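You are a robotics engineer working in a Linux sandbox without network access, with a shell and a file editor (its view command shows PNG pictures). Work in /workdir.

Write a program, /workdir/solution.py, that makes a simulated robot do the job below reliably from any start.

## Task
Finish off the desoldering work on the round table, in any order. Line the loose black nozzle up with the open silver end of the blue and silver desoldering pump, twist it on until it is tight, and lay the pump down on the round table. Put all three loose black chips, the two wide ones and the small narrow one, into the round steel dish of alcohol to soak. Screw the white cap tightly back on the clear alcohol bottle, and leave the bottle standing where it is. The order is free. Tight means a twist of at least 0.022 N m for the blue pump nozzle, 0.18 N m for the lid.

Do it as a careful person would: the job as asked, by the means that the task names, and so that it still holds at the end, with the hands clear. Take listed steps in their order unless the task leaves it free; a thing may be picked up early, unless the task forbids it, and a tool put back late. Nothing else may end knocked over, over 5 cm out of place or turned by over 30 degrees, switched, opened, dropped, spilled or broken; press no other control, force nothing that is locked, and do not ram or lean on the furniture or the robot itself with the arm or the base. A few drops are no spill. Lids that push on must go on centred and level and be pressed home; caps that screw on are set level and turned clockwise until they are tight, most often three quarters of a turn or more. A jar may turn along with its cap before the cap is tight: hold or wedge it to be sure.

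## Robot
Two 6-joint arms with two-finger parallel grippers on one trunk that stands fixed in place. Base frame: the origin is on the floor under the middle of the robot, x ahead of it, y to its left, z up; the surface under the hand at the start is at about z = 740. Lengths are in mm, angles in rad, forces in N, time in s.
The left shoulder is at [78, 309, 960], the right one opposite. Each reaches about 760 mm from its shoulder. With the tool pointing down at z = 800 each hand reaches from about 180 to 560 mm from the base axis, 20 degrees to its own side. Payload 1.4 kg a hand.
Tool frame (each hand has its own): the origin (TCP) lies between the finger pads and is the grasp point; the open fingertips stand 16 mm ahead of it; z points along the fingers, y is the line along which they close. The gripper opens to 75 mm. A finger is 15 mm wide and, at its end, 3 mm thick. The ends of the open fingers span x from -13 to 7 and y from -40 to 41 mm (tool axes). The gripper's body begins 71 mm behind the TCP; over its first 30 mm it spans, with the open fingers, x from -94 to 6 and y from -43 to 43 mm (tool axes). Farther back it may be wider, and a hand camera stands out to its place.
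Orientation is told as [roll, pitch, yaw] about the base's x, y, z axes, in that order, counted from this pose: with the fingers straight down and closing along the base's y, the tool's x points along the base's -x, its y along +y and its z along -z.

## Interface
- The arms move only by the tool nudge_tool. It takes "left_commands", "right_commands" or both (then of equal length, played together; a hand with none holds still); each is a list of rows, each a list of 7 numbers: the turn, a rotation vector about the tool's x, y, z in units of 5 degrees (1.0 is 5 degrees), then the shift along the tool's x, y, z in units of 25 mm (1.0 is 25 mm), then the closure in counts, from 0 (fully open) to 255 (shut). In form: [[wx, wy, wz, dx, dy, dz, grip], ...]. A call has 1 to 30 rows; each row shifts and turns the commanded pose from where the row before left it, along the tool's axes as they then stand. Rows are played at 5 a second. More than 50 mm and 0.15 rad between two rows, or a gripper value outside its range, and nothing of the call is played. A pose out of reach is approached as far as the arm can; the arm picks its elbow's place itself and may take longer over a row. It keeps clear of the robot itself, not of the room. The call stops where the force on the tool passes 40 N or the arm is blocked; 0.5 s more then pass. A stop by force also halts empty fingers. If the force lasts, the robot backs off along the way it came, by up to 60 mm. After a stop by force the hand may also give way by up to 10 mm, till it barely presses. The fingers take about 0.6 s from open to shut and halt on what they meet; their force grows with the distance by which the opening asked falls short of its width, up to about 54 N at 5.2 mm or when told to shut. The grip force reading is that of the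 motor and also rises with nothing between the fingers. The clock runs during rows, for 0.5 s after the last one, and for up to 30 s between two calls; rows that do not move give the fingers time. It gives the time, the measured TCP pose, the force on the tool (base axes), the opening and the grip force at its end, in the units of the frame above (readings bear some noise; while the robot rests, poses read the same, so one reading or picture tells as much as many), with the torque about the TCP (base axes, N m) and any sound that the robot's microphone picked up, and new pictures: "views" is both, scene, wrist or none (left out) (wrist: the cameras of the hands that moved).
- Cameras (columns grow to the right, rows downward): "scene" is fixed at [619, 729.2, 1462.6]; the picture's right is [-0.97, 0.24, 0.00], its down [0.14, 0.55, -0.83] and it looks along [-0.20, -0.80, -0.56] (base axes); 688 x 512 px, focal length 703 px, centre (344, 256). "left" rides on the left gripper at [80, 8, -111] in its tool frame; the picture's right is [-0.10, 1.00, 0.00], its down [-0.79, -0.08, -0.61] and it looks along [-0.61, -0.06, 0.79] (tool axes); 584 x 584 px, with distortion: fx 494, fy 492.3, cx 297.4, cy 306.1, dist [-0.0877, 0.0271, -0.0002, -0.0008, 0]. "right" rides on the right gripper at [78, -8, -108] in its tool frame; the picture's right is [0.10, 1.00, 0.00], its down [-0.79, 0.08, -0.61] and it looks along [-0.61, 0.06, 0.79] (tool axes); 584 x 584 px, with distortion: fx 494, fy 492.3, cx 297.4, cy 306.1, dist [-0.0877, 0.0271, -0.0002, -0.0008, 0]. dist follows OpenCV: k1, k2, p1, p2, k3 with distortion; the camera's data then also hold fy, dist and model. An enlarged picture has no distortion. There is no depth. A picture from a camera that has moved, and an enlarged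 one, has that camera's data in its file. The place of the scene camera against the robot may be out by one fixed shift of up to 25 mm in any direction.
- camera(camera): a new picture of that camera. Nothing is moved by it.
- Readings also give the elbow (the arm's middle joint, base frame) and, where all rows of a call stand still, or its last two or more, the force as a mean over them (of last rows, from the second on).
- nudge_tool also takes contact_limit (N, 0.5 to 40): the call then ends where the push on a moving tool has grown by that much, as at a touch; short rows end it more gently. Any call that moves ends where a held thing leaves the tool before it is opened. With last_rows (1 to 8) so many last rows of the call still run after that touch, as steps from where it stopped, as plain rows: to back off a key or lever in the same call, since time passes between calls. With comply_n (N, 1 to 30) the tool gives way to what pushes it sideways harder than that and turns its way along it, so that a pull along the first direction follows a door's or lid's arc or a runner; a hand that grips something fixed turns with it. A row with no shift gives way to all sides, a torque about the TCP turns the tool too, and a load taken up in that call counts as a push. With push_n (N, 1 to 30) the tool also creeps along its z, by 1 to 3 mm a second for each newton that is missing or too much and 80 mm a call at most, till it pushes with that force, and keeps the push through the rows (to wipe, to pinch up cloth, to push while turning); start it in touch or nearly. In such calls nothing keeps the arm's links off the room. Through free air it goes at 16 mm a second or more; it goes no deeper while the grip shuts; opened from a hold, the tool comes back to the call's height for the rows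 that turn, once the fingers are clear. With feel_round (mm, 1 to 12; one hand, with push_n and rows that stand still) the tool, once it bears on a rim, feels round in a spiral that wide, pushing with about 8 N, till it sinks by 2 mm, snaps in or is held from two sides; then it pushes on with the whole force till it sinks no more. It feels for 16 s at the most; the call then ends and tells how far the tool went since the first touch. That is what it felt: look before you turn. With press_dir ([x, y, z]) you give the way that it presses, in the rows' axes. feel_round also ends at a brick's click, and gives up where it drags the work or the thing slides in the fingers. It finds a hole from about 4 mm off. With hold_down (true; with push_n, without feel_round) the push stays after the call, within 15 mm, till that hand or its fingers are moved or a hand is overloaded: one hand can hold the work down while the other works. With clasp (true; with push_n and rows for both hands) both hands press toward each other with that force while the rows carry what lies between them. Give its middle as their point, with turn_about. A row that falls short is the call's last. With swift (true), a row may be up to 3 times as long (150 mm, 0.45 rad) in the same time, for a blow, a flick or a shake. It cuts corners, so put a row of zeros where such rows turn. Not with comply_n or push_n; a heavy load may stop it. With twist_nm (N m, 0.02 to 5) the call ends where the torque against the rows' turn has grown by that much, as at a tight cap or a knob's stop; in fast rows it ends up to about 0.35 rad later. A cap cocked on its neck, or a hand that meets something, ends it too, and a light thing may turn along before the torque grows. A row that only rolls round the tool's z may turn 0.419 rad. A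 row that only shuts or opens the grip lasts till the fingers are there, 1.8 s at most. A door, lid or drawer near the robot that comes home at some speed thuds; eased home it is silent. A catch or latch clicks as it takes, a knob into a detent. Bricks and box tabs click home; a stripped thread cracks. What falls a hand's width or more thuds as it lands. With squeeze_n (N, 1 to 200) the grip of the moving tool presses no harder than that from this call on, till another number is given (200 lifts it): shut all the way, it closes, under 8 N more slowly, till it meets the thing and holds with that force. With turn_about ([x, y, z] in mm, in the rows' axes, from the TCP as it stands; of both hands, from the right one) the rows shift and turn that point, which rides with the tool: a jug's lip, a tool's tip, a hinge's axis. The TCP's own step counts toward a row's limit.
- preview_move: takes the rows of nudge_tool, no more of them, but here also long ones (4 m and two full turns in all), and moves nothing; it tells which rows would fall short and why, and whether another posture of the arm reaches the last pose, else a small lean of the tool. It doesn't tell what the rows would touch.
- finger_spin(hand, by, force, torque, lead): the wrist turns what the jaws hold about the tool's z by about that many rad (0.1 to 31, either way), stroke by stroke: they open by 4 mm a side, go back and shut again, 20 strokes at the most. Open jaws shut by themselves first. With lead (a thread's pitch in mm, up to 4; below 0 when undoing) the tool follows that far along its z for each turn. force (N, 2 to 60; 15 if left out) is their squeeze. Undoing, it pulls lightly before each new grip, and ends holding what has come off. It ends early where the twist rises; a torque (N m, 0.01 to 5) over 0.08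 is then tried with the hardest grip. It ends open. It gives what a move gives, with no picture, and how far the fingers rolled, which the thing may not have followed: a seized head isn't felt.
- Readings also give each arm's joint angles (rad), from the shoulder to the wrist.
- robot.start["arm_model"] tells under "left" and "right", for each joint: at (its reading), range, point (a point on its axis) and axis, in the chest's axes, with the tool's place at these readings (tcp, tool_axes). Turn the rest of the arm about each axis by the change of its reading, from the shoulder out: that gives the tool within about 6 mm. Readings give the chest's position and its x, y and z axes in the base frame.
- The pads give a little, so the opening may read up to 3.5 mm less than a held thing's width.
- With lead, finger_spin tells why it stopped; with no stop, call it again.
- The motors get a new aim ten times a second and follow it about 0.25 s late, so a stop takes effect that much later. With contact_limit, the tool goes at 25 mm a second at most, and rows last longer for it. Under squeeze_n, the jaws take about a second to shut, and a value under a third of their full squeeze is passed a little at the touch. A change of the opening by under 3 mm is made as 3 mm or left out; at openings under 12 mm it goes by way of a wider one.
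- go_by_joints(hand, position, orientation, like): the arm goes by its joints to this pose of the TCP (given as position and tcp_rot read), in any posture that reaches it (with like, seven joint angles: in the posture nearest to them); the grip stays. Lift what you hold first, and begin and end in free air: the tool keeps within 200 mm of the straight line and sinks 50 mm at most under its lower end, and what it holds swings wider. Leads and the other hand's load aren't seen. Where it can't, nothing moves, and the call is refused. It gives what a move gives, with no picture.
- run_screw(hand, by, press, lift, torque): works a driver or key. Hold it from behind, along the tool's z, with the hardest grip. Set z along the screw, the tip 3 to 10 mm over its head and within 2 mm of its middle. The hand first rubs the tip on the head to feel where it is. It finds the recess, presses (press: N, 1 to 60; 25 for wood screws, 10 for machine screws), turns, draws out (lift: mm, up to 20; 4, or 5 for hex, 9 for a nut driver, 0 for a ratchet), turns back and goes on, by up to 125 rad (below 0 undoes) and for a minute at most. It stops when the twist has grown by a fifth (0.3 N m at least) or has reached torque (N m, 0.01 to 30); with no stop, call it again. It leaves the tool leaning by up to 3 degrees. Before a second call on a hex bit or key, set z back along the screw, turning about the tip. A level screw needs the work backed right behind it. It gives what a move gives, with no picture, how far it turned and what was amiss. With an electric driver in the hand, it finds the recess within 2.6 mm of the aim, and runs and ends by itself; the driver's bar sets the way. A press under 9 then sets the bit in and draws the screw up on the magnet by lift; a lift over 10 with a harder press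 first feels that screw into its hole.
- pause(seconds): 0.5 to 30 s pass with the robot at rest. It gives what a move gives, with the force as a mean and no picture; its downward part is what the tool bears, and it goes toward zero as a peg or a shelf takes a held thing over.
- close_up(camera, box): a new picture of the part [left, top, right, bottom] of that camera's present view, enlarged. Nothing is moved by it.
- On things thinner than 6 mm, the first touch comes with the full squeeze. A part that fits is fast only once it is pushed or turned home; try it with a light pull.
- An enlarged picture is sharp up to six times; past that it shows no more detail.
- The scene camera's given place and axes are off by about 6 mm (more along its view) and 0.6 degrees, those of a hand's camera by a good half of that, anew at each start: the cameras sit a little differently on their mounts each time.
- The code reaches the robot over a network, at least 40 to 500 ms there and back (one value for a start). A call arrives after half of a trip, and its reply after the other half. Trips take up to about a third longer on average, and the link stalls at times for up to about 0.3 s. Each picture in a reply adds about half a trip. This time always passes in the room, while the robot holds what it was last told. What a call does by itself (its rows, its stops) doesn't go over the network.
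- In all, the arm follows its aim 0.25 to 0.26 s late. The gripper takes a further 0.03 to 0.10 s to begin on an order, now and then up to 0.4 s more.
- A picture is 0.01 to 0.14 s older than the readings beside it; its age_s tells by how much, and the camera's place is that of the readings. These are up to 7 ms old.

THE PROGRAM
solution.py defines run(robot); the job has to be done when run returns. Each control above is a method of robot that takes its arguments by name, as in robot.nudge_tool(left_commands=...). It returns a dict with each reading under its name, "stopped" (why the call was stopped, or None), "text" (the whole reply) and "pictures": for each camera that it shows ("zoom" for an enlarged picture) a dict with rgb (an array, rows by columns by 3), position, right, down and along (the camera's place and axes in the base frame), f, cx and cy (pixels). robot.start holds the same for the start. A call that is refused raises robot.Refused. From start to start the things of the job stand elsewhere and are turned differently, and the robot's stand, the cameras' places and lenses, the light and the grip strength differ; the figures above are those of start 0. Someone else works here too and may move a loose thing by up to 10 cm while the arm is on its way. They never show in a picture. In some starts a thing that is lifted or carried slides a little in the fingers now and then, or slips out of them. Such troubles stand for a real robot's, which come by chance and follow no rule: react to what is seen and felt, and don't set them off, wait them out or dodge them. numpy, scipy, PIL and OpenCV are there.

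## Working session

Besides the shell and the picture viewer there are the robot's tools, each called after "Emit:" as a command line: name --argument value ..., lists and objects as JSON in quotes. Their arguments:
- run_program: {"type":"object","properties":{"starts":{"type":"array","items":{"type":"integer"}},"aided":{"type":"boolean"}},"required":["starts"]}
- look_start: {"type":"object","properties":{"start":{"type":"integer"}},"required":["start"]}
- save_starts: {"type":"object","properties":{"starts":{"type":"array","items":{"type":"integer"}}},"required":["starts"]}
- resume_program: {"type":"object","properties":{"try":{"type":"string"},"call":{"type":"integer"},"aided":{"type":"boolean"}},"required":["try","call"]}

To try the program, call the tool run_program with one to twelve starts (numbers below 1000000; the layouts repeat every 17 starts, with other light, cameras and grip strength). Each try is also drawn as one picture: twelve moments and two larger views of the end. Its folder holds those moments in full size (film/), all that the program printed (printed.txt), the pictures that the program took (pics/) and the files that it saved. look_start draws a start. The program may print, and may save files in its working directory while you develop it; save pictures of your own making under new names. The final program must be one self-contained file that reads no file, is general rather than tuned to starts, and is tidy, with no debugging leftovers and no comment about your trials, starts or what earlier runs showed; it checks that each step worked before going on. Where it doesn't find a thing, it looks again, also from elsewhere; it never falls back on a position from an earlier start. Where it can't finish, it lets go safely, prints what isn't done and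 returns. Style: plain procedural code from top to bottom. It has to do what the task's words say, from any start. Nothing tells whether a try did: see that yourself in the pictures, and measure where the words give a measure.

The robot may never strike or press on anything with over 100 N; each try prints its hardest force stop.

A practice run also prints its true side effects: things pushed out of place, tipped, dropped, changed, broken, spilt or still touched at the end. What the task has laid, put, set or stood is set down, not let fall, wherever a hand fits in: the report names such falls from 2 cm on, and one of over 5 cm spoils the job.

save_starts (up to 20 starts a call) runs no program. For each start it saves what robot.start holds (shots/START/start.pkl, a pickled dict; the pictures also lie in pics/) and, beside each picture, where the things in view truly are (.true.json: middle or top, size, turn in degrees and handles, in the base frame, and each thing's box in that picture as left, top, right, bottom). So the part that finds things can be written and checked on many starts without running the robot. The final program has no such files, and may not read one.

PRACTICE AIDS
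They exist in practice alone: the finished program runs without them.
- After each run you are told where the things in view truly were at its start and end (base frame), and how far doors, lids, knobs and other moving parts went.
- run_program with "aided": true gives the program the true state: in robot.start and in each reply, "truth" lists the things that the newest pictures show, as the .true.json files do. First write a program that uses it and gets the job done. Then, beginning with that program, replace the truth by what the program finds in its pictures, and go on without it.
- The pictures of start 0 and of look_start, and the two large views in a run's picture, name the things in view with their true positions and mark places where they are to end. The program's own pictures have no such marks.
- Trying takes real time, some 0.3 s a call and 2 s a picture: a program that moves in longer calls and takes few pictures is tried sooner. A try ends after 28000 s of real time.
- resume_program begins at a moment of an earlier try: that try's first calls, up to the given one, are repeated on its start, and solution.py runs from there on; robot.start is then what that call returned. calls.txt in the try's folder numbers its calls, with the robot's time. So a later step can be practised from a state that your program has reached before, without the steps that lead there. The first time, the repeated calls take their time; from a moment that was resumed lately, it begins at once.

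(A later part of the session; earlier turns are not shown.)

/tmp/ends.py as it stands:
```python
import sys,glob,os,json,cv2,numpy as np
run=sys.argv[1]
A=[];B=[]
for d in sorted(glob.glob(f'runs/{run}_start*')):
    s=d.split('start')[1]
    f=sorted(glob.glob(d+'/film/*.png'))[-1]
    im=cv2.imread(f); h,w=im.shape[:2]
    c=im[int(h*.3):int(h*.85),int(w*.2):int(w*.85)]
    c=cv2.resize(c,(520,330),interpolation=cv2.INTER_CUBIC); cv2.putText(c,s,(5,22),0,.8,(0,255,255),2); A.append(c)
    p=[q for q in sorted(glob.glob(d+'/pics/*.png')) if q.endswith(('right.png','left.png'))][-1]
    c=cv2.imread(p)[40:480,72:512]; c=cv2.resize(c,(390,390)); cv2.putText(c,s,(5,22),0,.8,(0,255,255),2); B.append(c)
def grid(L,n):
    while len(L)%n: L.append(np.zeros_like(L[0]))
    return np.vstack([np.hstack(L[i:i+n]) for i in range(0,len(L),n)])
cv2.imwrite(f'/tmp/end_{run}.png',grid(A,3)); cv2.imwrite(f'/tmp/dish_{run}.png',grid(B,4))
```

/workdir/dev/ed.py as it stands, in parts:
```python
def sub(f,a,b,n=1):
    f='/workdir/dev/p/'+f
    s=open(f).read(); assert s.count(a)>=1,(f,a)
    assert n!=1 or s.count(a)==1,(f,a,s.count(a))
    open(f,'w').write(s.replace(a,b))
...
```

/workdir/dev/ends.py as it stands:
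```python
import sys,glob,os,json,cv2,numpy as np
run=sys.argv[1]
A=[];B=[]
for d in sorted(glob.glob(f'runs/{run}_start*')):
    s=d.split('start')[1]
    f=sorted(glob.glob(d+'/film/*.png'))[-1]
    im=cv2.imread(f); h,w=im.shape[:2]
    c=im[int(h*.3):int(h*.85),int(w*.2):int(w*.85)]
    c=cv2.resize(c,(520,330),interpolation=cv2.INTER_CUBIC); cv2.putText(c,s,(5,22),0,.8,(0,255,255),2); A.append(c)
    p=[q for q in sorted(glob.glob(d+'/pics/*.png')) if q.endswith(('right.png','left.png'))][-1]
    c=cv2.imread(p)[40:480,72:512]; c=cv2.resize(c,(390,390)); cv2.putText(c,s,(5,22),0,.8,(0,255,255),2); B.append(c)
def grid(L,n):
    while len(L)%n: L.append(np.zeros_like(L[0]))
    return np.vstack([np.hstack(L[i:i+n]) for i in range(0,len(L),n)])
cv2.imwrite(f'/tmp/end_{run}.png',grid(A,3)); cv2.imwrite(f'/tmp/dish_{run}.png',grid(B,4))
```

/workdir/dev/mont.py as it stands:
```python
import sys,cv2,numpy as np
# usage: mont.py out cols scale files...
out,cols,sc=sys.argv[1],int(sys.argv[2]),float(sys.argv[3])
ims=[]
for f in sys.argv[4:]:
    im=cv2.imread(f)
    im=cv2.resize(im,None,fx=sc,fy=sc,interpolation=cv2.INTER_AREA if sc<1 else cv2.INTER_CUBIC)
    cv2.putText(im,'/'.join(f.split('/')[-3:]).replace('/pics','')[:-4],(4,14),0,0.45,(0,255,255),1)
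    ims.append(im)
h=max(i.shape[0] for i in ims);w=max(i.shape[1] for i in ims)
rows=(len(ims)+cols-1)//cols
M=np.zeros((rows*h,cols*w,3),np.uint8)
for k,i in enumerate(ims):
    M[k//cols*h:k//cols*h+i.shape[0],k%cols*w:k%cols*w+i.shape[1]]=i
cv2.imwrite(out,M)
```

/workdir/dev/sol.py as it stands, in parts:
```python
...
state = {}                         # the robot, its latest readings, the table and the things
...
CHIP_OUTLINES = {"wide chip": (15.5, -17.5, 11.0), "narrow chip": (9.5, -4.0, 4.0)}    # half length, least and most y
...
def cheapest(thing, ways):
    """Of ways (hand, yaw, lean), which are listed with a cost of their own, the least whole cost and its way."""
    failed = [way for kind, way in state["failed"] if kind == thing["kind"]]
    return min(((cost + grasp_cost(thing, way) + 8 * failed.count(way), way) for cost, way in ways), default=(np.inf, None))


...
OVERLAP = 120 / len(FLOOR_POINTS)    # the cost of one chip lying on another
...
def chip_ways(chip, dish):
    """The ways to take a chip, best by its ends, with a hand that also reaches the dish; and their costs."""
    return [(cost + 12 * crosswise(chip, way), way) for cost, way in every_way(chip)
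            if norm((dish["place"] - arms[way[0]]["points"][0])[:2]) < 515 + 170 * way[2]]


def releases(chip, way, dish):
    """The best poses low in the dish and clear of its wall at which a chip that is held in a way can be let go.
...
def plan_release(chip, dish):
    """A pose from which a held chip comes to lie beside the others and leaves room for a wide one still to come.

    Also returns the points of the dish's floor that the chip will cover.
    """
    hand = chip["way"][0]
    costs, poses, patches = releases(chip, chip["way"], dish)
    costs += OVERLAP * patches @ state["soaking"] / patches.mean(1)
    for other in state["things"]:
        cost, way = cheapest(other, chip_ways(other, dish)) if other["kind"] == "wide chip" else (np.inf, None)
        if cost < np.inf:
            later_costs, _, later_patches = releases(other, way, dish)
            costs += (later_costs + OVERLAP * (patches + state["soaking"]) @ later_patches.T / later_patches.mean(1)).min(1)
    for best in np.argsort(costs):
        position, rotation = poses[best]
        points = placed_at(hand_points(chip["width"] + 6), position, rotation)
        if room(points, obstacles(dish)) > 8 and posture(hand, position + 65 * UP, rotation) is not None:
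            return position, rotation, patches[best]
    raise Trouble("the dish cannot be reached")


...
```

```bash
cd /workdir; python3 dev/ends.py 050
```

```text
(no output)
```

View /tmp/end_050.png

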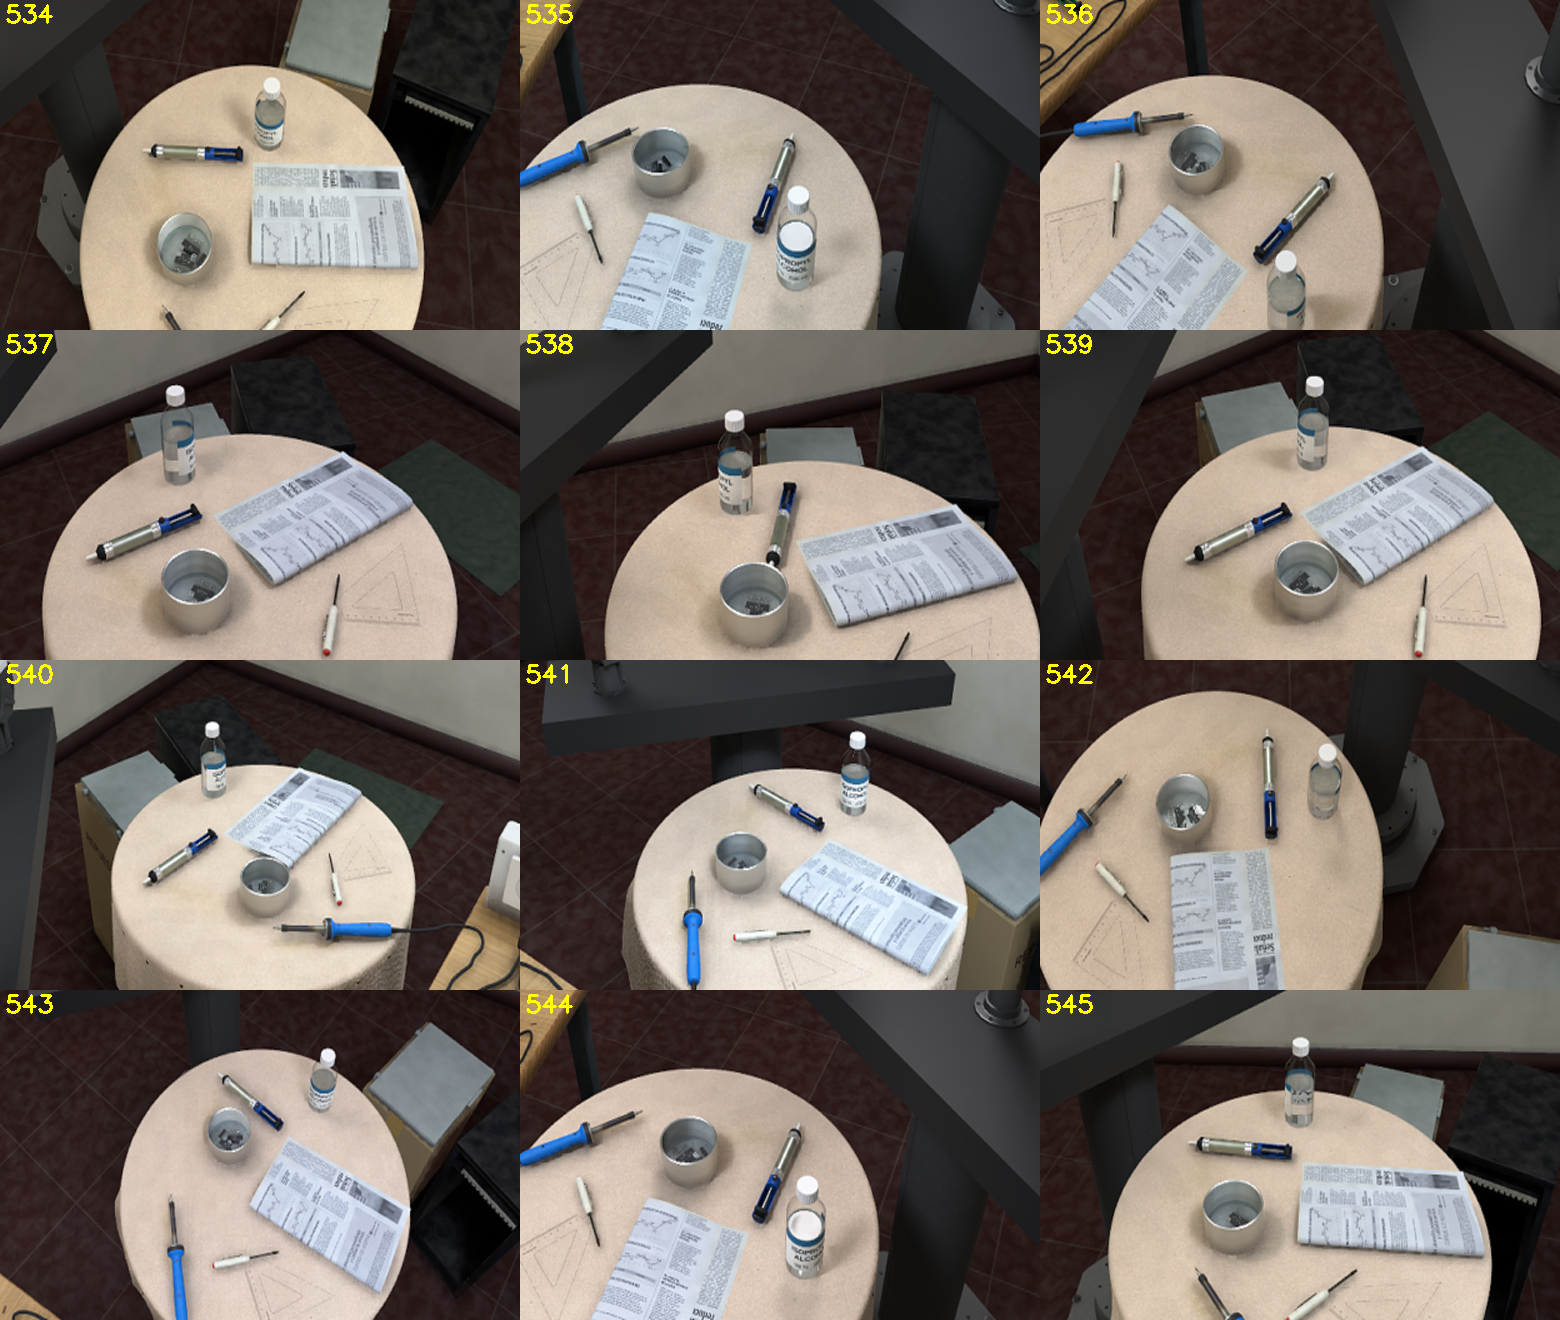

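View /tmp/dish_050.png

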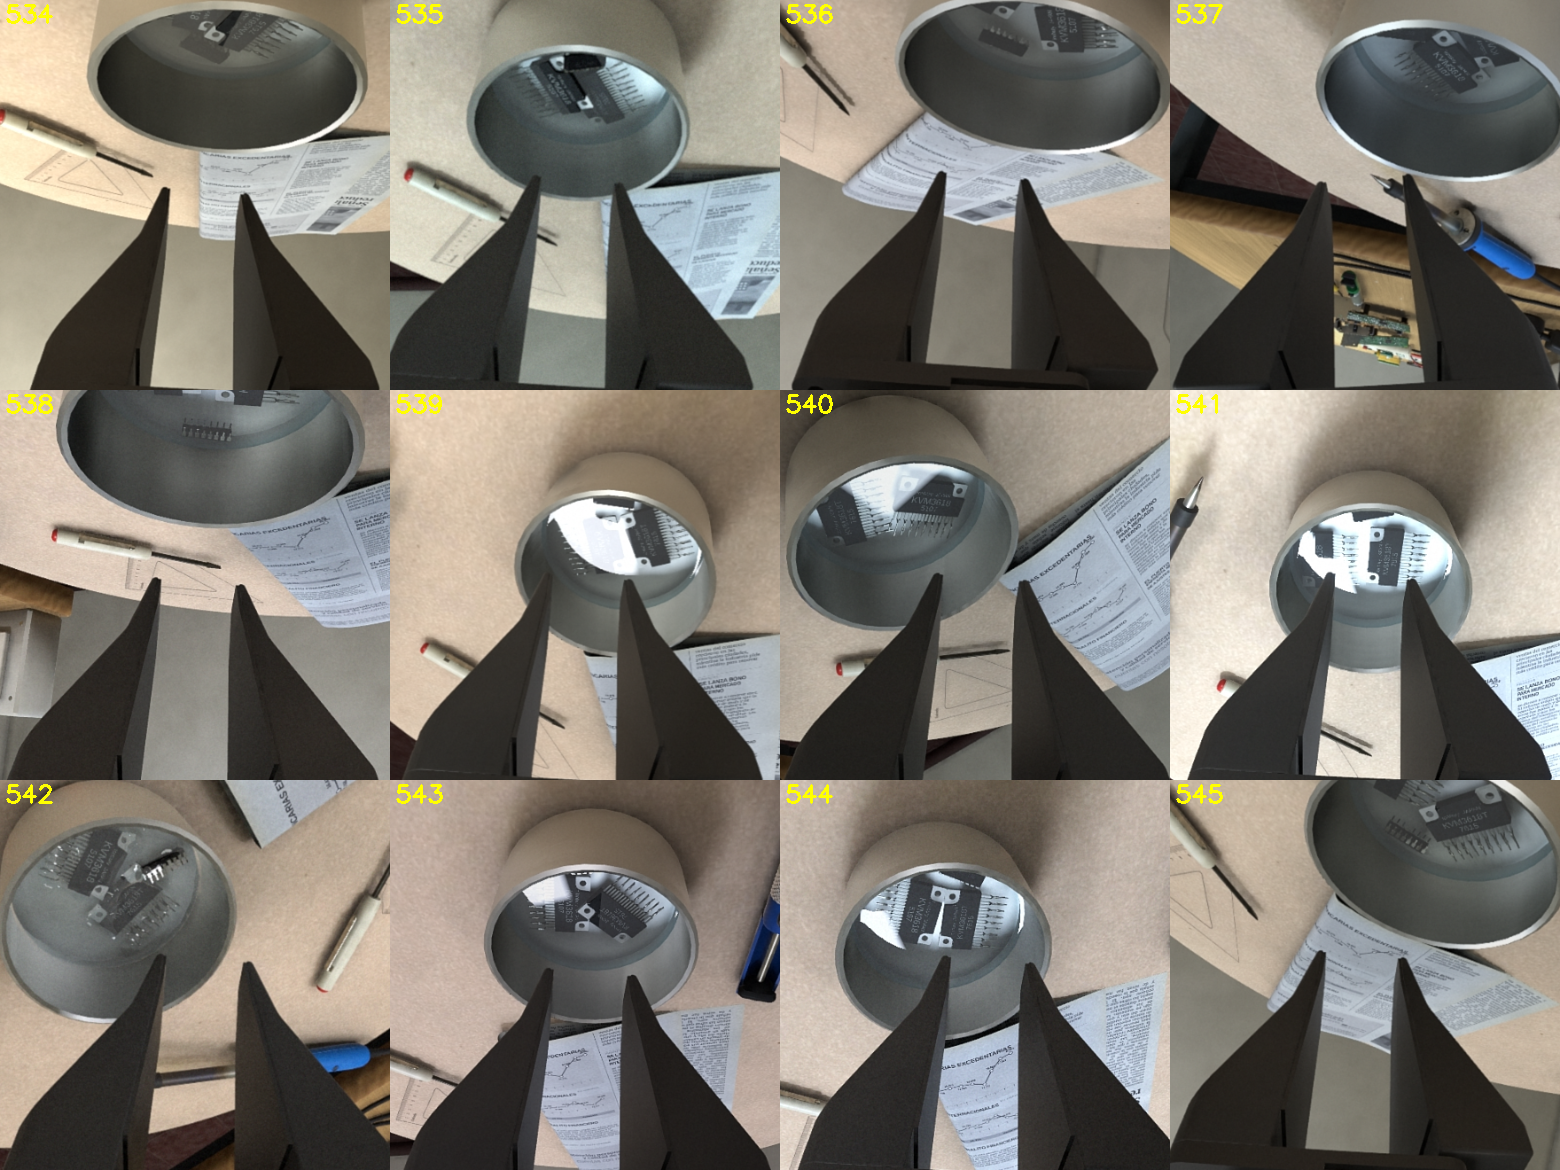

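```bash
cd /workdir; cat dev/t96.py; cat dev/lay.py; cat dev/p/j_look.py
```

```text
from lay import *
import time
from multiprocessing import Pool
def one(s):
    lay(s); state['soaking']=np.zeros(len(FLOOR_POINTS),np.float32); dish=thing_of('dish'); out=f"{s:2d} r{norm((dish['place']-arms['right']['points'][0])[:2]):.0f}"
    im=np.full((300,300,3),255,np.uint8); cv2.circle(im,(150,150),123,(0,0,0),1); pts=[]
    for k,kind in enumerate(('wide chip','wide chip','narrow chip')):
        chip=min(things_of(kind), key=lambda chip: cheapest(chip, chip_ways(chip, dish))[0])
        way=cheapest(chip,chip_ways(chip,dish))[1]; hand=way[0]
        p,R=grasp_pose(chip,way)
        chip.update(way=way,lean=way[2],width=span(chip,way)-.8,foot=(chip['place']-p)@R)
        state['things']=[t for t in state['things'] if t is not chip]
        t=time.time(); pos,rot,patch=plan_release(chip,dish); t=time.time()-t
        P=placed_at((chip_points(chip)-p)@R,pos,rot); c=(P-dish['place'])[:,:2]
        ov=np.mean(cKDTree(np.reshape(pts,(-1,2))).query(c)[0]<3); pts.append(c)
        state['soaking']+=patch
        wall=np.array([[*dish['place'][:2],DISH_INNER,*SIZES['dish']]])
        out+=f" | {hand[0]} pl{way[2]:.2f} rl{np.arccos(-rot[2,2]):.2f} b{rot[2,1]:.2f} ov{ov:.2f} w{room(placed_at(hand_points(chip['width']+6),pos,rot),wall):.1f} fall{P[:,2].mean()-743.5:.0f} q{posture(hand,pos+65*UP,rot)[2]:.2f}"
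        cv2.polylines(im,[cv2.convexHull((150-3*c[:,::-1]).astype(np.int32))],True,[(255,0,0),(0,150,0),(0,0,255)][k],2)
    cv2.putText(im,str(s),(3,20),0,.7,(0,0,0),2); print(out,flush=True); return im
tiles=[one(s) for s in range(17)]
while len(tiles)%6: tiles.append(np.zeros_like(tiles[0]))
cv2.imwrite('/tmp/plan.png',cv2.resize(np.vstack([np.hstack(tiles[i:i+6]) for i in range(0,len(tiles),6)]),None,fx=.7,fy=.7,interpolation=cv2.INTER_AREA))
from fake import *
import sol
def lay(s):
    st,ar=pickle.load(open(f'lay/{s}.pkl','rb')); state.clear(); state.update(st); arms.clear(); arms.update(ar)
    state['readings']={h+'_grip_width':20 for h in HANDS}; state['soaking']=[]; state['failed']=[]
# ---------------------------------------------------------------- keeping track of the things

KINDS = ["dish", "bottle", "cap", "pump", "nozzle", "wide chip", "wide chip", "narrow chip"]

# How well a thing must match in one picture from close by, and within how many mm of its place.
STILL_THERE = {"dish": (0.33, 8), "bottle": (0.44, 8), "cap": (0.52, 5), "pump": (0.25, 10), "nozzle": (0.65, 5),
               "wide chip": (0.3, 3), "narrow chip": (0.35, 3), "fallen cap": (0.5, 6), "rolled cap": (0.3, 8),
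               "fallen nozzle": (0.3, 8)}

# The edges of the round things, as fit_round takes them, from the middle of the foot or the mouth.
SHAPES = {
    "cap": [("far", 13.6, 15.5), ("near", 14.0, 0.0)],
    "fallen cap": [("far", 14.0, 15.5), ("near", 13.8, 0.5)],
    "bottle": [("whole", 24.85, 70.1), ("sides", 26.05, 30, 88), ("far", 25.4, 94.9), ("near", 13.7, 116)],
    "cap on bottle": [("sides", 13.8, 2, 14), ("near", 13.8, 0), ("near", 13.6, 15.5)],
    "nozzle": [("near", 9.84, 0), ("far", 9.96, 4.67), ("whole", 1.99, 26.3), ("whole", 0.9, 26.3),
               ("sides", 3.18, 13, 21), ("near", 3.2, 10.5)],
    "mouth": [("whole", 9.25, 0), ("sides", 9.5, -15, -40), ("near", 9.9, -10.35)],
}


def without(view, thing):
    """A view in which the part that a thing covers does not count."""
    hull = cv2.convexHull(project(view, body_points(thing)).clip(-5000, 5000).astype(np.int32))
    return dict(view, free=cv2.fillConvexPoly(view["free"].copy(), hull, 0))


def find_all(views):
    """Find those things on the table that the job still needs."""
    state["things"] = []
    for kind in state["sought"]:
        thing = find_on_table(views, kind, state["things"])
        if thing["score"] >= FOUND[thing["kind"]]:
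            state["things"].append(thing)
            if kind in ("dish", "bottle"):
                views = [without(view, thing) for view in views]
    map_clutter(views)


def look_over_table(detour=0):
    """New pictures of the whole table, by both hands and the scene camera."""
    views = []
    for hand in HANDS:
        views += [register(view) or view for view in survey_views(hand, detour)]
        park(hand)
    views += [scene_close_up(state["table"] + [-110, dy, 0], 210) for dy in (-130, 130)]
    return [prepare(view) for view in views]


def find_things(views):
    """Find the things in some views of the table and, if one is missing, with more views from elsewhere."""
    find_all(views)
    if len(state["things"]) < len(state["sought"]):
        state["detours"] += 1
        find_all(views + look_over_table(state["detours"]))


def on_table(kind):
    return any(thing["kind"] == kind for thing in state["things"])


def things_of(kind):
    if not on_table(kind):
        raise Trouble(f"the {kind} was not found")
    return [thing for thing in state["things"] if thing["kind"] == kind]


def thing_of(kind):
    return things_of(kind)[0]


def zoom_on(view, point, reach):
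    """An enlarged part of a hand's view that was just taken."""
    half = reach * view["K"][0, 0] / norm(point - view["C"])
    centre = np.clip(project(view, point), half, len(view["rgb"]) - half)
    zoom = prepare(dict(hand_view(view["hand"], [*(centre - half), *(centre + half)]), C=view["C"], R=view["R"]))
    return dict(zoom, free=np.ones_like(zoom["free"]))


def sight(hand, thing):
    """Make sure from close by that a thing is still in its place.  Returns the hand's view.

    Less is asked of a thing that was missed like this before and has since been found again.
    """
    kind, place, view = thing["kind"], thing["place"], prepare(look(hand))
    least, slack = STILL_THERE[kind]
    if kind in SHAPES:
        height, reach = (85, 50) if kind == "bottle" else (10, 30)
        zoom = zoom_on(view, at_height(place, height), reach)
        foot, _, score = fit_round([zoom], SHAPES[kind], place, UP, np.array([2.5, 2.5, 0.01, 0.003]))
        matches = [dict(place=foot, score=score)]
    elif kind in RINGS:
        matches = [find([view], kind, place, 12)]
    else:
        shades = [dict(view, tone=gain * view["tone"]) for gain in (1.0, 1.5, 0.75)]    # for shadow and for glare
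        matches = (refine_flat([shade], thing, 14) if kind in LOOKS else fit_nozzle([shade], place) for shade in shades)
        slant = norm((view["C"] - place)[:2]) / (view["C"][2] - TABLE_Z)
        slack += 7 * max(slant - 1, 0)    # at a slant a thing's front passes for its top
    doubts = min(state["doubted"].count(kind), 3)
    for match in matches:
        if match["score"] >= least * 0.8 ** doubts and norm(match["place"] - place) <= slack + 1.5 * doubts:
            if kind in SHAPES or kind in RINGS:
                thing["place"] = match["place"]
            return view
    state["doubted"].append(kind)
    raise Trouble(f"the {kind} is not where it was")
```

```bash
cd /workdir; last() { ls runs/$1/pics/*right.png | tail -6 | sed -n '2p;4p;6p'; }; python3 dev/mont.py /tmp/m.png 3 0.8 $(last 050_start535) $(last 050_start542) $(last 050_start537)
```

```text
(no output)
```

View /tmp/m.png

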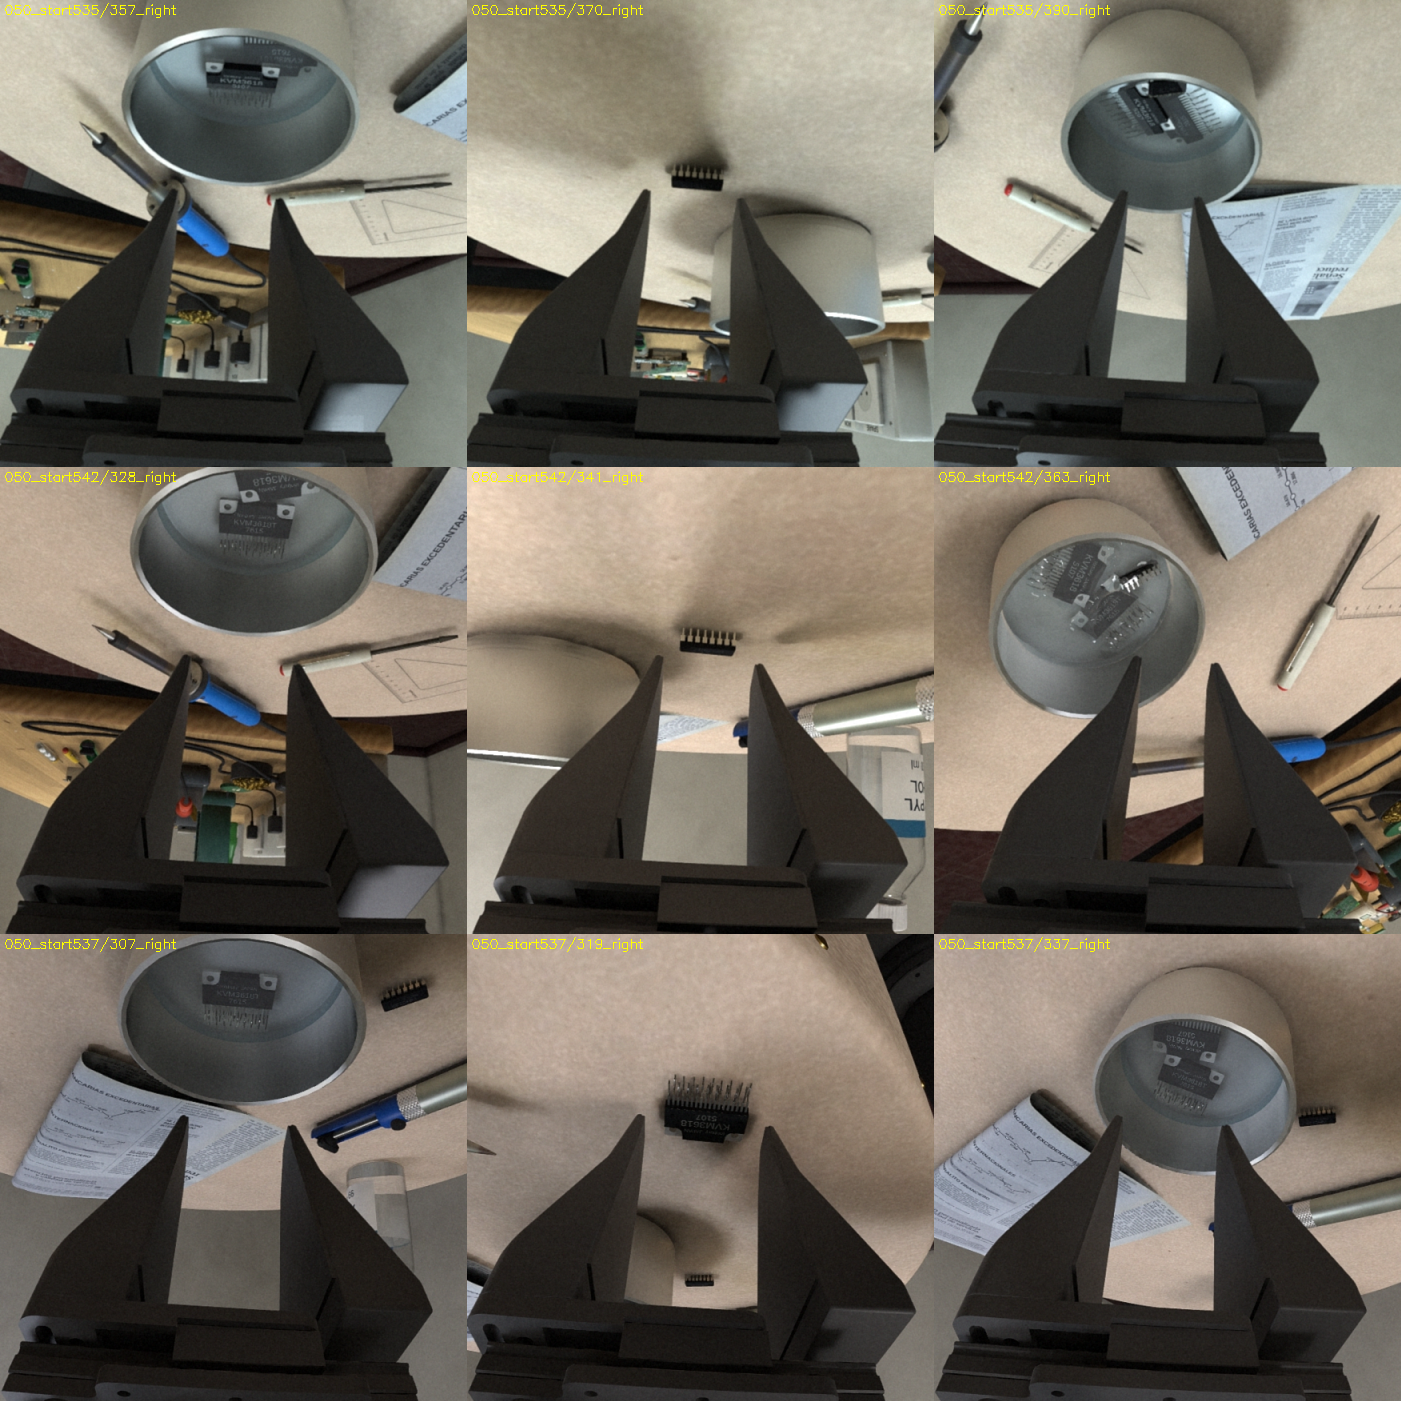

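```bash
cd /workdir/dev; cat fake.py | head -30; time python3 t96.py
```

```text
from ld import *
NAMES={'wash dish':'dish','alcohol bottle':'bottle','lid':'cap','blue desoldering pump':'pump','blue pump nozzle':'nozzle','salvaged KVM3618T driver chip':'wide chip','salvaged KVM3618 driver chip':'wide chip','logic chip':'narrow chip'}
def fake(s,run='022_start18'):
    st,ar,start=pickle.load(open(f'../runs/{run}/state.pkl','rb')); state.clear(); state.update(st); arms.clear(); arms.update(ar)
    T=truth(s)
    state['table']=at_height(T['round table']['top'],0)
    state['things']=[dict(kind=k,place=at_height(T[n]['centre'],0),yaw=np.radians(T[n]['yaw']+(90 if k=='pump' else 0)) if k in('pump','wide chip','narrow chip') else 0.0,score=1) for n,k in NAMES.items()]
    for h in HANDS: arms[h]["limits"][2,0]=0.5
    state['clutter']=cKDTree(np.array([[0,0.]]))
    state['soaking']=[]
def fake_hold(thing,way):
    position,rotation=grasp_pose(thing,way)
    thing.update(way=way,lean=way[2],width=GRIPS[thing['kind']][0]-.7,points=(body_points(thing)-position)@rotation,foot=(thing['place']-position)@rotation,axis=UP@rotation)
    state['things']=[o for o in state['things'] if o is not thing]
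    arms[way[0]]['held']=thing
 0 r470 | r pl0.25 rl0.10 b0.00 ov0.00 w4.0 fall10 q1.11 | r pl0.25 rl0.10 b0.00 ov0.04 w4.0 fall10 q1.13 | r pl0.55 rl0.20 b0.17 ov0.00 w4.4 fall11 q1.11
 1 r517 | r pl0.25 rl0.10 b0.00 ov0.00 w4.2 fall12 q0.79 | r pl0.25 rl0.20 b0.17 ov0.00 w4.1 fall12 q0.98 | r pl0.25 rl0.64 b-0.28 ov0.14 w4.2 fall11 q1.56
 2 r464 | r pl0.25 rl0.55 b0.00 ov0.00 w4.2 fall12 q1.26 | r pl0.25 rl0.10 b0.00 ov0.00 w5.0 fall10 q1.14 | r pl0.00 rl0.70 b0.00 ov0.00 w5.1 fall10 q1.85
 3 r501 | r pl0.25 rl0.10 b0.00 ov0.00 w4.2 fall10 q0.83 | l pl0.25 rl0.10 b0.00 ov0.10 w4.3 fall10 q0.87 | r pl0.25 rl0.64 b0.28 ov0.00 w4.3 fall11 q1.63
 4 r419 | r pl0.25 rl0.10 b0.00 ov0.00 w4.0 fall10 q1.45 | r pl0.70 rl0.55 b0.00 ov0.00 w4.0 fall10 q1.82 | r pl0.00 rl0.70 b0.00 ov0.00 w4.6 fall10 q2.05
 5 r466 | r pl0.25 rl0.10 b0.00 ov0.00 w4.1 fall10 q1.12 | r pl0.25 rl0.00 b0.00 ov0.04 w4.1 fall11 q1.14 | r pl0.25 rl0.00 b0.00 ov0.00 w4.0 fall12 q0.94
 6 r500 | r pl0.25 rl0.10 b0.00 ov0.00 w5.4 fall13 q0.80 | r pl0.25 rl0.10 b0.00 ov0.04 w4.6 fall10 q0.83 | r pl0.25 rl0.64 b0.28 ov0.14 w4.2 fall11 q1.64
 7 r504 | r pl0.25 rl0.10 b0.00 ov0.00 w4.2 fall10 q0.74 | r pl0.70 rl0.55 b0.00 ov0.04 w4.1 fall10 q0.94 | r pl0.25 rl0.70 b0.00 ov0.08 w4.2 fall9 q1.64
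 8 r561 | r pl0.40 rl0.42 b0.32 ov0.00 w4.4 fall14 q0.88 | r pl0.40 rl0.55 b0.00 ov0.16 w4.3 fall10 q0.78 | r pl0.55 rl0.40 b0.00 ov0.27 w4.4 fall12 q0.87
 9 r505 | r pl0.25 rl0.10 b0.00 ov0.00 w5.4 fall13 q0.79 | l pl0.40 rl0.55 b0.00 ov0.06 w4.3 fall10 q0.66 | r pl0.00 rl0.72 b-0.13 ov0.08 w4.1 fall10 q1.69
10 r553 | r pl0.25 rl0.55 b0.00 ov0.00 w4.0 fall12 q0.84 | r pl0.25 rl0.30 b-0.16 ov0.00 w3.8 fall14 q0.69 | l pl0.70 rl0.35 b0.33 ov0.29 w4.7 fall12 q0.59
11 r499 | r pl0.25 rl0.55 b0.00 ov0.00 w4.2 fall12 q0.97 | r pl0.25 rl0.10 b0.00 ov0.00 w4.9 fall10 q0.78 | r pl0.70 rl0.35 b-0.33 ov0.16 w4.1 fall12 q1.42
12 r480 | r pl0.25 rl0.10 b0.00 ov0.00 w4.3 fall10 q0.99 | r pl0.25 rl0.10 b0.00 ov0.04 w5.4 fall13 q1.03 | r pl0.25 rl0.70 b0.00 ov0.00 w4.7 fall9 q1.71
13 r554 | l pl0.55 rl0.70 b0.00 ov0.00 w4.2 fall13 q0.69 | r pl0.25 rl0.55 b0.00 ov0.08 w5.6 fall12 q0.83 | r pl0.70 rl0.42 b0.32 ov0.08 w4.1 fall12 q0.90
14 r461 | r pl0.25 rl0.10 b0.00 ov0.00 w4.4 fall12 q1.10 | r pl0.25 rl0.55 b0.00 ov0.00 w5.1 fall12 q1.31 | r pl0.25 rl0.00 b0.00 ov0.00 w4.6 fall12 q1.01
15 r543 | r pl0.25 rl0.30 b0.16 ov0.00 w4.0 fall14 q0.82 | r pl0.25 rl0.55 b0.00 ov0.06 w5.1 fall12 q0.76 | r pl0.70 rl0.35 b0.33 ov0.10 w3.9 fall13 q1.09
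16 r505 | r pl0.25 rl0.10 b0.00 ov0.00 w4.9 fall10 q0.75 | r pl0.55 rl0.57 b0.14 ov0.06 w3.9 fall10 q1.05 | r pl0.70 rl0.25 b0.00 ov0.14 w4.4 fall13 q1.12
real	4m9.262s
user	4m12.800s
sys	0m1.853s
```

View /tmp/plan.png

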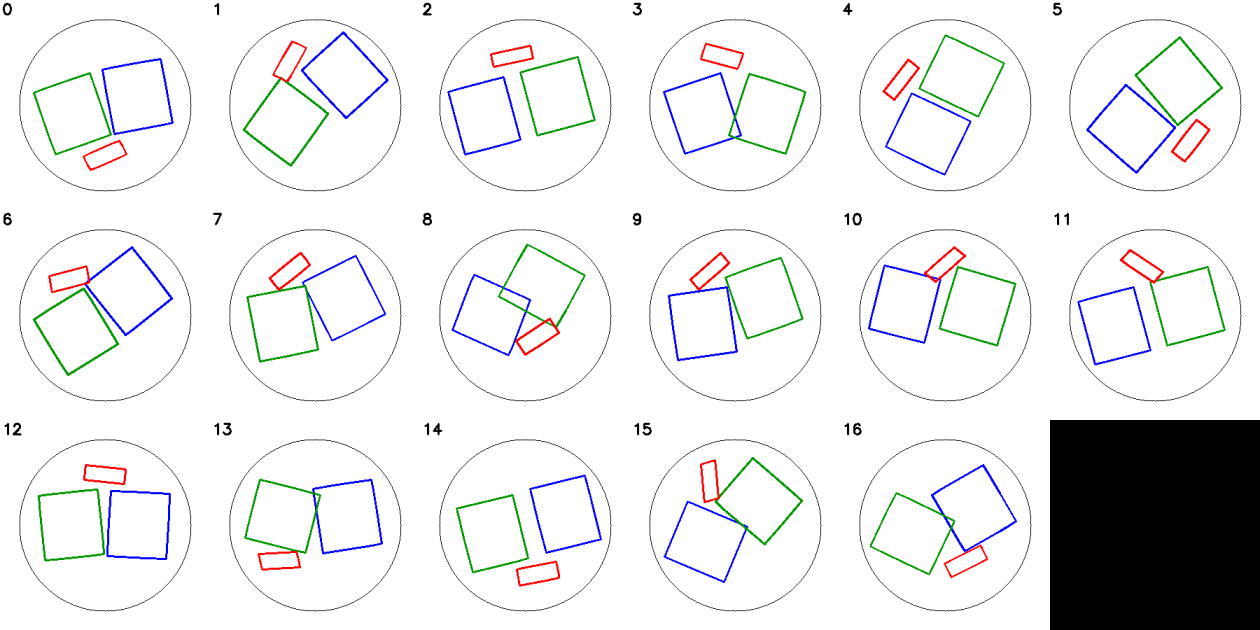

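```bash
cd /workdir/dev; nproc; python3 - <<'EOF'
from ed import sub
sub('p/o_chips.py','''    """A pose from which a held chip comes to lie beside the others and leaves room for a wide one still to come.
''','''    """A pose from which a held chip comes to lie beside the others and leaves room for those still to come.
''')
sub('p/o_chips.py','''    for other in state["things"]:
        cost, way = cheapest(other, chip_ways(other, dish)) if other["kind"] == "wide chip" else (np.inf, None)
        if cost < np.inf:
            later_costs, _, later_patches = releases(other, way, dish)
            costs += (later_costs + OVERLAP * (patches + state["soaking"]) @ later_patches.T / later_patches.mean(1)).min(1)
''','''    covered = patches + state["soaking"]
    for other in [thing for kind in CHIP_OUTLINES for thing in state["things"] if thing["kind"] == kind]:
        cost, way = cheapest(other, chip_ways(other, dish))
        if cost < np.inf:
            later_costs, _, later_patches = releases(other, way, dish)
            later_costs = later_costs + OVERLAP * covered @ later_patches.T / later_patches.mean(1)
            costs += later_costs.min(1)
            covered += later_patches[later_costs.argmin(1)]
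''')
EOF
cat p/[a-w]_*.py > sol.py; time python3 t96.py
```

```text
2
 0 r470 | r pl0.25 rl0.10 b0.00 ov0.00 w4.0 fall10 q1.11 | r pl0.25 rl0.10 b0.00 ov0.04 w4.0 fall10 q1.13 | r pl0.55 rl0.20 b0.17 ov0.00 w4.4 fall11 q1.11
 1 r517 | r pl0.25 rl0.10 b0.00 ov0.00 w4.2 fall12 q0.79 | r pl0.25 rl0.20 b0.17 ov0.00 w4.1 fall12 q0.98 | r pl0.25 rl0.64 b-0.28 ov0.14 w4.2 fall11 q1.56
 2 r464 | r pl0.25 rl0.55 b0.00 ov0.00 w4.2 fall12 q1.26 | r pl0.25 rl0.10 b0.00 ov0.00 w5.0 fall10 q1.14 | r pl0.00 rl0.70 b0.00 ov0.00 w5.1 fall10 q1.85
 3 r501 | r pl0.25 rl0.10 b0.00 ov0.00 w4.2 fall10 q0.83 | l pl0.25 rl0.10 b0.00 ov0.10 w4.3 fall10 q0.87 | r pl0.25 rl0.64 b0.28 ov0.00 w4.3 fall11 q1.63
 4 r419 | r pl0.25 rl0.10 b0.00 ov0.00 w4.0 fall10 q1.45 | r pl0.70 rl0.55 b0.00 ov0.00 w4.0 fall10 q1.82 | r pl0.00 rl0.70 b0.00 ov0.00 w4.6 fall10 q2.05
 5 r466 | r pl0.25 rl0.10 b0.00 ov0.00 w4.1 fall10 q1.12 | r pl0.25 rl0.00 b0.00 ov0.04 w4.1 fall11 q1.14 | r pl0.25 rl0.00 b0.00 ov0.00 w4.0 fall12 q0.94
 6 r500 | r pl0.25 rl0.10 b0.00 ov0.00 w5.4 fall13 q0.80 | r pl0.25 rl0.10 b0.00 ov0.04 w4.6 fall10 q0.83 | r pl0.25 rl0.64 b0.28 ov0.14 w4.2 fall11 q1.64
 7 r504 | r pl0.25 rl0.10 b0.00 ov0.00 w4.2 fall10 q0.74 | r pl0.70 rl0.55 b0.00 ov0.04 w4.1 fall10 q0.94 | r pl0.25 rl0.70 b0.00 ov0.08 w4.2 fall9 q1.64
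 8 r561 | r pl0.40 rl0.42 b0.32 ov0.00 w4.4 fall14 q0.88 | r pl0.40 rl0.55 b0.00 ov0.16 w4.3 fall10 q0.78 | r pl0.55 rl0.40 b0.00 ov0.27 w4.4 fall12 q0.87
 9 r505 | r pl0.25 rl0.10 b0.00 ov0.00 w5.4 fall13 q0.79 | l pl0.40 rl0.55 b0.00 ov0.06 w4.3 fall10 q0.66 | r pl0.00 rl0.72 b-0.13 ov0.08 w4.1 fall10 q1.69
10 r553 | r pl0.25 rl0.55 b0.00 ov0.00 w4.0 fall12 q0.84 | r pl0.25 rl0.30 b-0.16 ov0.00 w3.8 fall14 q0.69 | l pl0.70 rl0.35 b0.33 ov0.29 w4.7 fall12 q0.59
11 r499 | r pl0.25 rl0.55 b0.00 ov0.00 w4.2 fall12 q0.97 | r pl0.25 rl0.10 b0.00 ov0.00 w4.9 fall10 q0.78 | r pl0.70 rl0.35 b-0.33 ov0.16 w4.1 fall12 q1.42
12 r480 | r pl0.25 rl0.10 b0.00 ov0.00 w4.3 fall10 q0.99 | r pl0.25 rl0.10 b0.00 ov0.04 w5.4 fall13 q1.03 | r pl0.25 rl0.70 b0.00 ov0.00 w4.7 fall9 q1.71
13 r554 | l pl0.55 rl0.70 b0.00 ov0.00 w4.2 fall13 q0.69 | r pl0.25 rl0.55 b0.00 ov0.08 w5.6 fall12 q0.83 | r pl0.70 rl0.42 b0.32 ov0.08 w4.1 fall12 q0.90
14 r461 | r pl0.25 rl0.10 b0.00 ov0.00 w4.4 fall12 q1.10 | r pl0.25 rl0.55 b0.00 ov0.00 w5.1 fall12 q1.31 | r pl0.25 rl0.00 b0.00 ov0.00 w4.6 fall12 q1.01
15 r543 | r pl0.25 rl0.30 b0.16 ov0.00 w4.0 fall14 q0.82 | r pl0.25 rl0.55 b0.00 ov0.06 w5.1 fall12 q0.76 | r pl0.70 rl0.35 b0.33 ov0.10 w3.9 fall13 q1.09
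16 r505 | r pl0.25 rl0.10 b0.00 ov0.00 w4.9 fall10 q0.75 | r pl0.55 rl0.57 b0.14 ov0.06 w3.9 fall10 q1.05 | r pl0.70 rl0.25 b0.00 ov0.14 w4.4 fall13 q1.12Traceback (most recent call last):
  File "<stdin>", line 2, in <module>
  File "/workdir/dev/ed.py", line 3, in sub
    s=open(f).read(); assert s.count(a)>=1,(f,a)
      ~~~~^^^
FileNotFoundError: [Errno 2] No such file or directory: '/workdir/dev/p/p/o_chips.py'

real	3m19.754s
user	3m25.783s
sys	0m1.332s
```

View /tmp/plan.png

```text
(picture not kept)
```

```bash
cd /workdir/dev; python3 - <<'EOF' && cat p/[a-w]_*.py > sol.py && time python3 t96.py
from ed import sub
sub('o_chips.py','''    """A pose from which a held chip comes to lie beside the others and leaves room for a wide one still to come.
''','''    """A pose from which a held chip comes to lie beside the others and leaves room for those still to come.
''')
sub('o_chips.py','''    for other in state["things"]:
        cost, way = cheapest(other, chip_ways(other, dish)) if other["kind"] == "wide chip" else (np.inf, None)
        if cost < np.inf:
            later_costs, _, later_patches = releases(other, way, dish)
            costs += (later_costs + OVERLAP * (patches + state["soaking"]) @ later_patches.T / later_patches.mean(1)).min(1)
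''','''    covered = patches + state["soaking"]
    for other in [thing for kind in CHIP_OUTLINES for thing in state["things"] if thing["kind"] == kind]:
        cost, way = cheapest(other, chip_ways(other, dish))
        if cost < np.inf:
            later_costs, _, later_patches = releases(other, way, dish)
            later_costs = later_costs + OVERLAP * covered @ later_patches.T / later_patches.mean(1)
            costs += later_costs.min(1)
            covered += later_patches[later_costs.argmin(1)]
''')
EOF
```

```text
 0 r470 | r pl0.25 rl0.10 b0.00 ov0.00 w4.1 fall10 q1.15 | r pl0.25 rl0.10 b0.00 ov0.08 w4.1 fall10 q1.13 | r pl0.55 rl0.20 b0.17 ov0.00 w4.4 fall11 q1.11
 1 r517 | r pl0.25 rl0.55 b0.00 ov0.00 w4.9 fall12 q1.34 | r pl0.25 rl0.20 b0.17 ov0.14 w4.1 fall12 q0.89 | r pl0.25 rl0.20 b-0.17 ov0.00 w4.0 fall13 q0.94
 2 r464 | r pl0.25 rl0.55 b0.00 ov0.00 w4.1 fall12 q1.42 | r pl0.25 rl0.10 b0.00 ov0.00 w4.8 fall10 q1.12 | r pl0.00 rl0.70 b0.00 ov0.00 w5.1 fall10 q1.79
 3 r501 | r pl0.25 rl0.10 b0.00 ov0.00 w4.2 fall10 q0.83 | l pl0.25 rl0.10 b0.00 ov0.12 w4.5 fall13 q0.90 | r pl0.25 rl0.10 b0.00 ov0.00 w4.3 fall9 q0.98
 4 r419 | r pl0.25 rl0.55 b0.00 ov0.00 w4.1 fall12 q1.56 | r pl0.70 rl0.10 b0.00 ov0.00 w4.3 fall16 q1.47 | r pl0.00 rl0.10 b0.00 ov0.00 w4.2 fall11 q1.19
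 5 r466 | r pl0.25 rl0.10 b0.00 ov0.00 w5.4 fall13 q1.06 | r pl0.25 rl0.55 b0.00 ov0.00 w4.8 fall12 q1.69 | r pl0.25 rl0.10 b0.00 ov0.00 w4.3 fall9 q1.04
 6 r500 | r pl0.25 rl0.30 b-0.16 ov0.00 w4.0 fall14 q1.10 | r pl0.25 rl0.10 b0.00 ov0.10 w4.7 fall10 q0.86 | r pl0.25 rl0.64 b0.28 ov0.00 w4.0 fall11 q1.57
 7 r504 | r pl0.25 rl0.30 b0.16 ov0.00 w4.0 fall14 q1.04 | r pl0.70 rl0.57 b0.14 ov0.08 w4.0 fall12 q1.53 | r pl0.25 rl0.17 b-0.17 ov0.00 w4.7 fall10 q0.99
 8 r561 | r pl0.40 rl0.40 b0.00 ov0.00 w4.7 fall11 q0.79 | r pl0.40 rl0.55 b0.00 ov0.29 w4.0 fall10 q1.06 | r pl0.55 rl0.17 b-0.17 ov0.00 w4.3 fall11 q0.61
 9 r505 | r pl0.25 rl0.30 b0.16 ov0.00 w4.0 fall14 q0.92 | l pl0.40 rl0.55 b0.00 ov0.08 w4.3 fall10 q0.68 | r pl0.00 rl0.10 b0.00 ov0.00 w4.2 fall12 q0.89
10 r553 | r pl0.25 rl0.57 b0.14 ov0.00 w5.1 fall14 q0.79 | r pl0.25 rl0.30 b0.16 ov0.08 w4.0 fall14 q0.62 | l pl0.70 rl0.35 b-0.33 ov0.00 w4.1 fall14 q0.70
11 r499 | r pl0.25 rl0.55 b0.00 ov0.00 w5.1 fall12 q1.50 | r pl0.25 rl0.30 b0.16 ov0.04 w4.0 fall14 q0.97 | r pl0.70 rl0.17 b-0.17 ov0.00 w5.0 fall10 q1.03
12 r480 | r pl0.25 rl0.57 b-0.14 ov0.00 w4.0 fall14 q1.65 | r pl0.25 rl0.10 b0.00 ov0.06 w3.9 fall10 q0.95 | r pl0.25 rl0.00 b0.00 ov0.00 w4.2 fall12 q1.02
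13 r554 | l pl0.55 rl0.52 b-0.31 ov0.00 w4.6 fall17 q0.72 | r pl0.25 rl0.70 b0.00 ov0.00 w5.2 fall14 q1.09 | r pl0.70 rl0.17 b-0.17 ov0.00 w6.6 fall12 q0.61
14 r461 | r pl0.25 rl0.17 b0.17 ov0.00 w4.1 fall14 q1.51 | r pl0.25 rl0.10 b0.00 ov0.00 w4.4 fall12 q1.10 | r pl0.25 rl0.17 b0.17 ov0.00 w4.5 fall10 q1.06
15 r543 | r pl0.25 rl0.43 b0.16 ov0.00 w4.2 fall16 q0.87 | r pl0.25 rl0.55 b0.00 ov0.12 w5.1 fall12 q1.13 | r pl0.70 rl0.20 b0.17 ov0.00 w4.2 fall11 q0.70
16 r505 | r pl0.25 rl0.57 b-0.14 ov0.00 w3.9 fall14 q1.36 | r pl0.55 rl0.25 b0.00 ov0.08 w4.1 fall13 q1.05 | r pl0.70 rl0.00 b0.00 ov0.00 w4.8 fall10 q0.82
real	5m34.339s
user	5m42.782s
sys	0m4.563s
```

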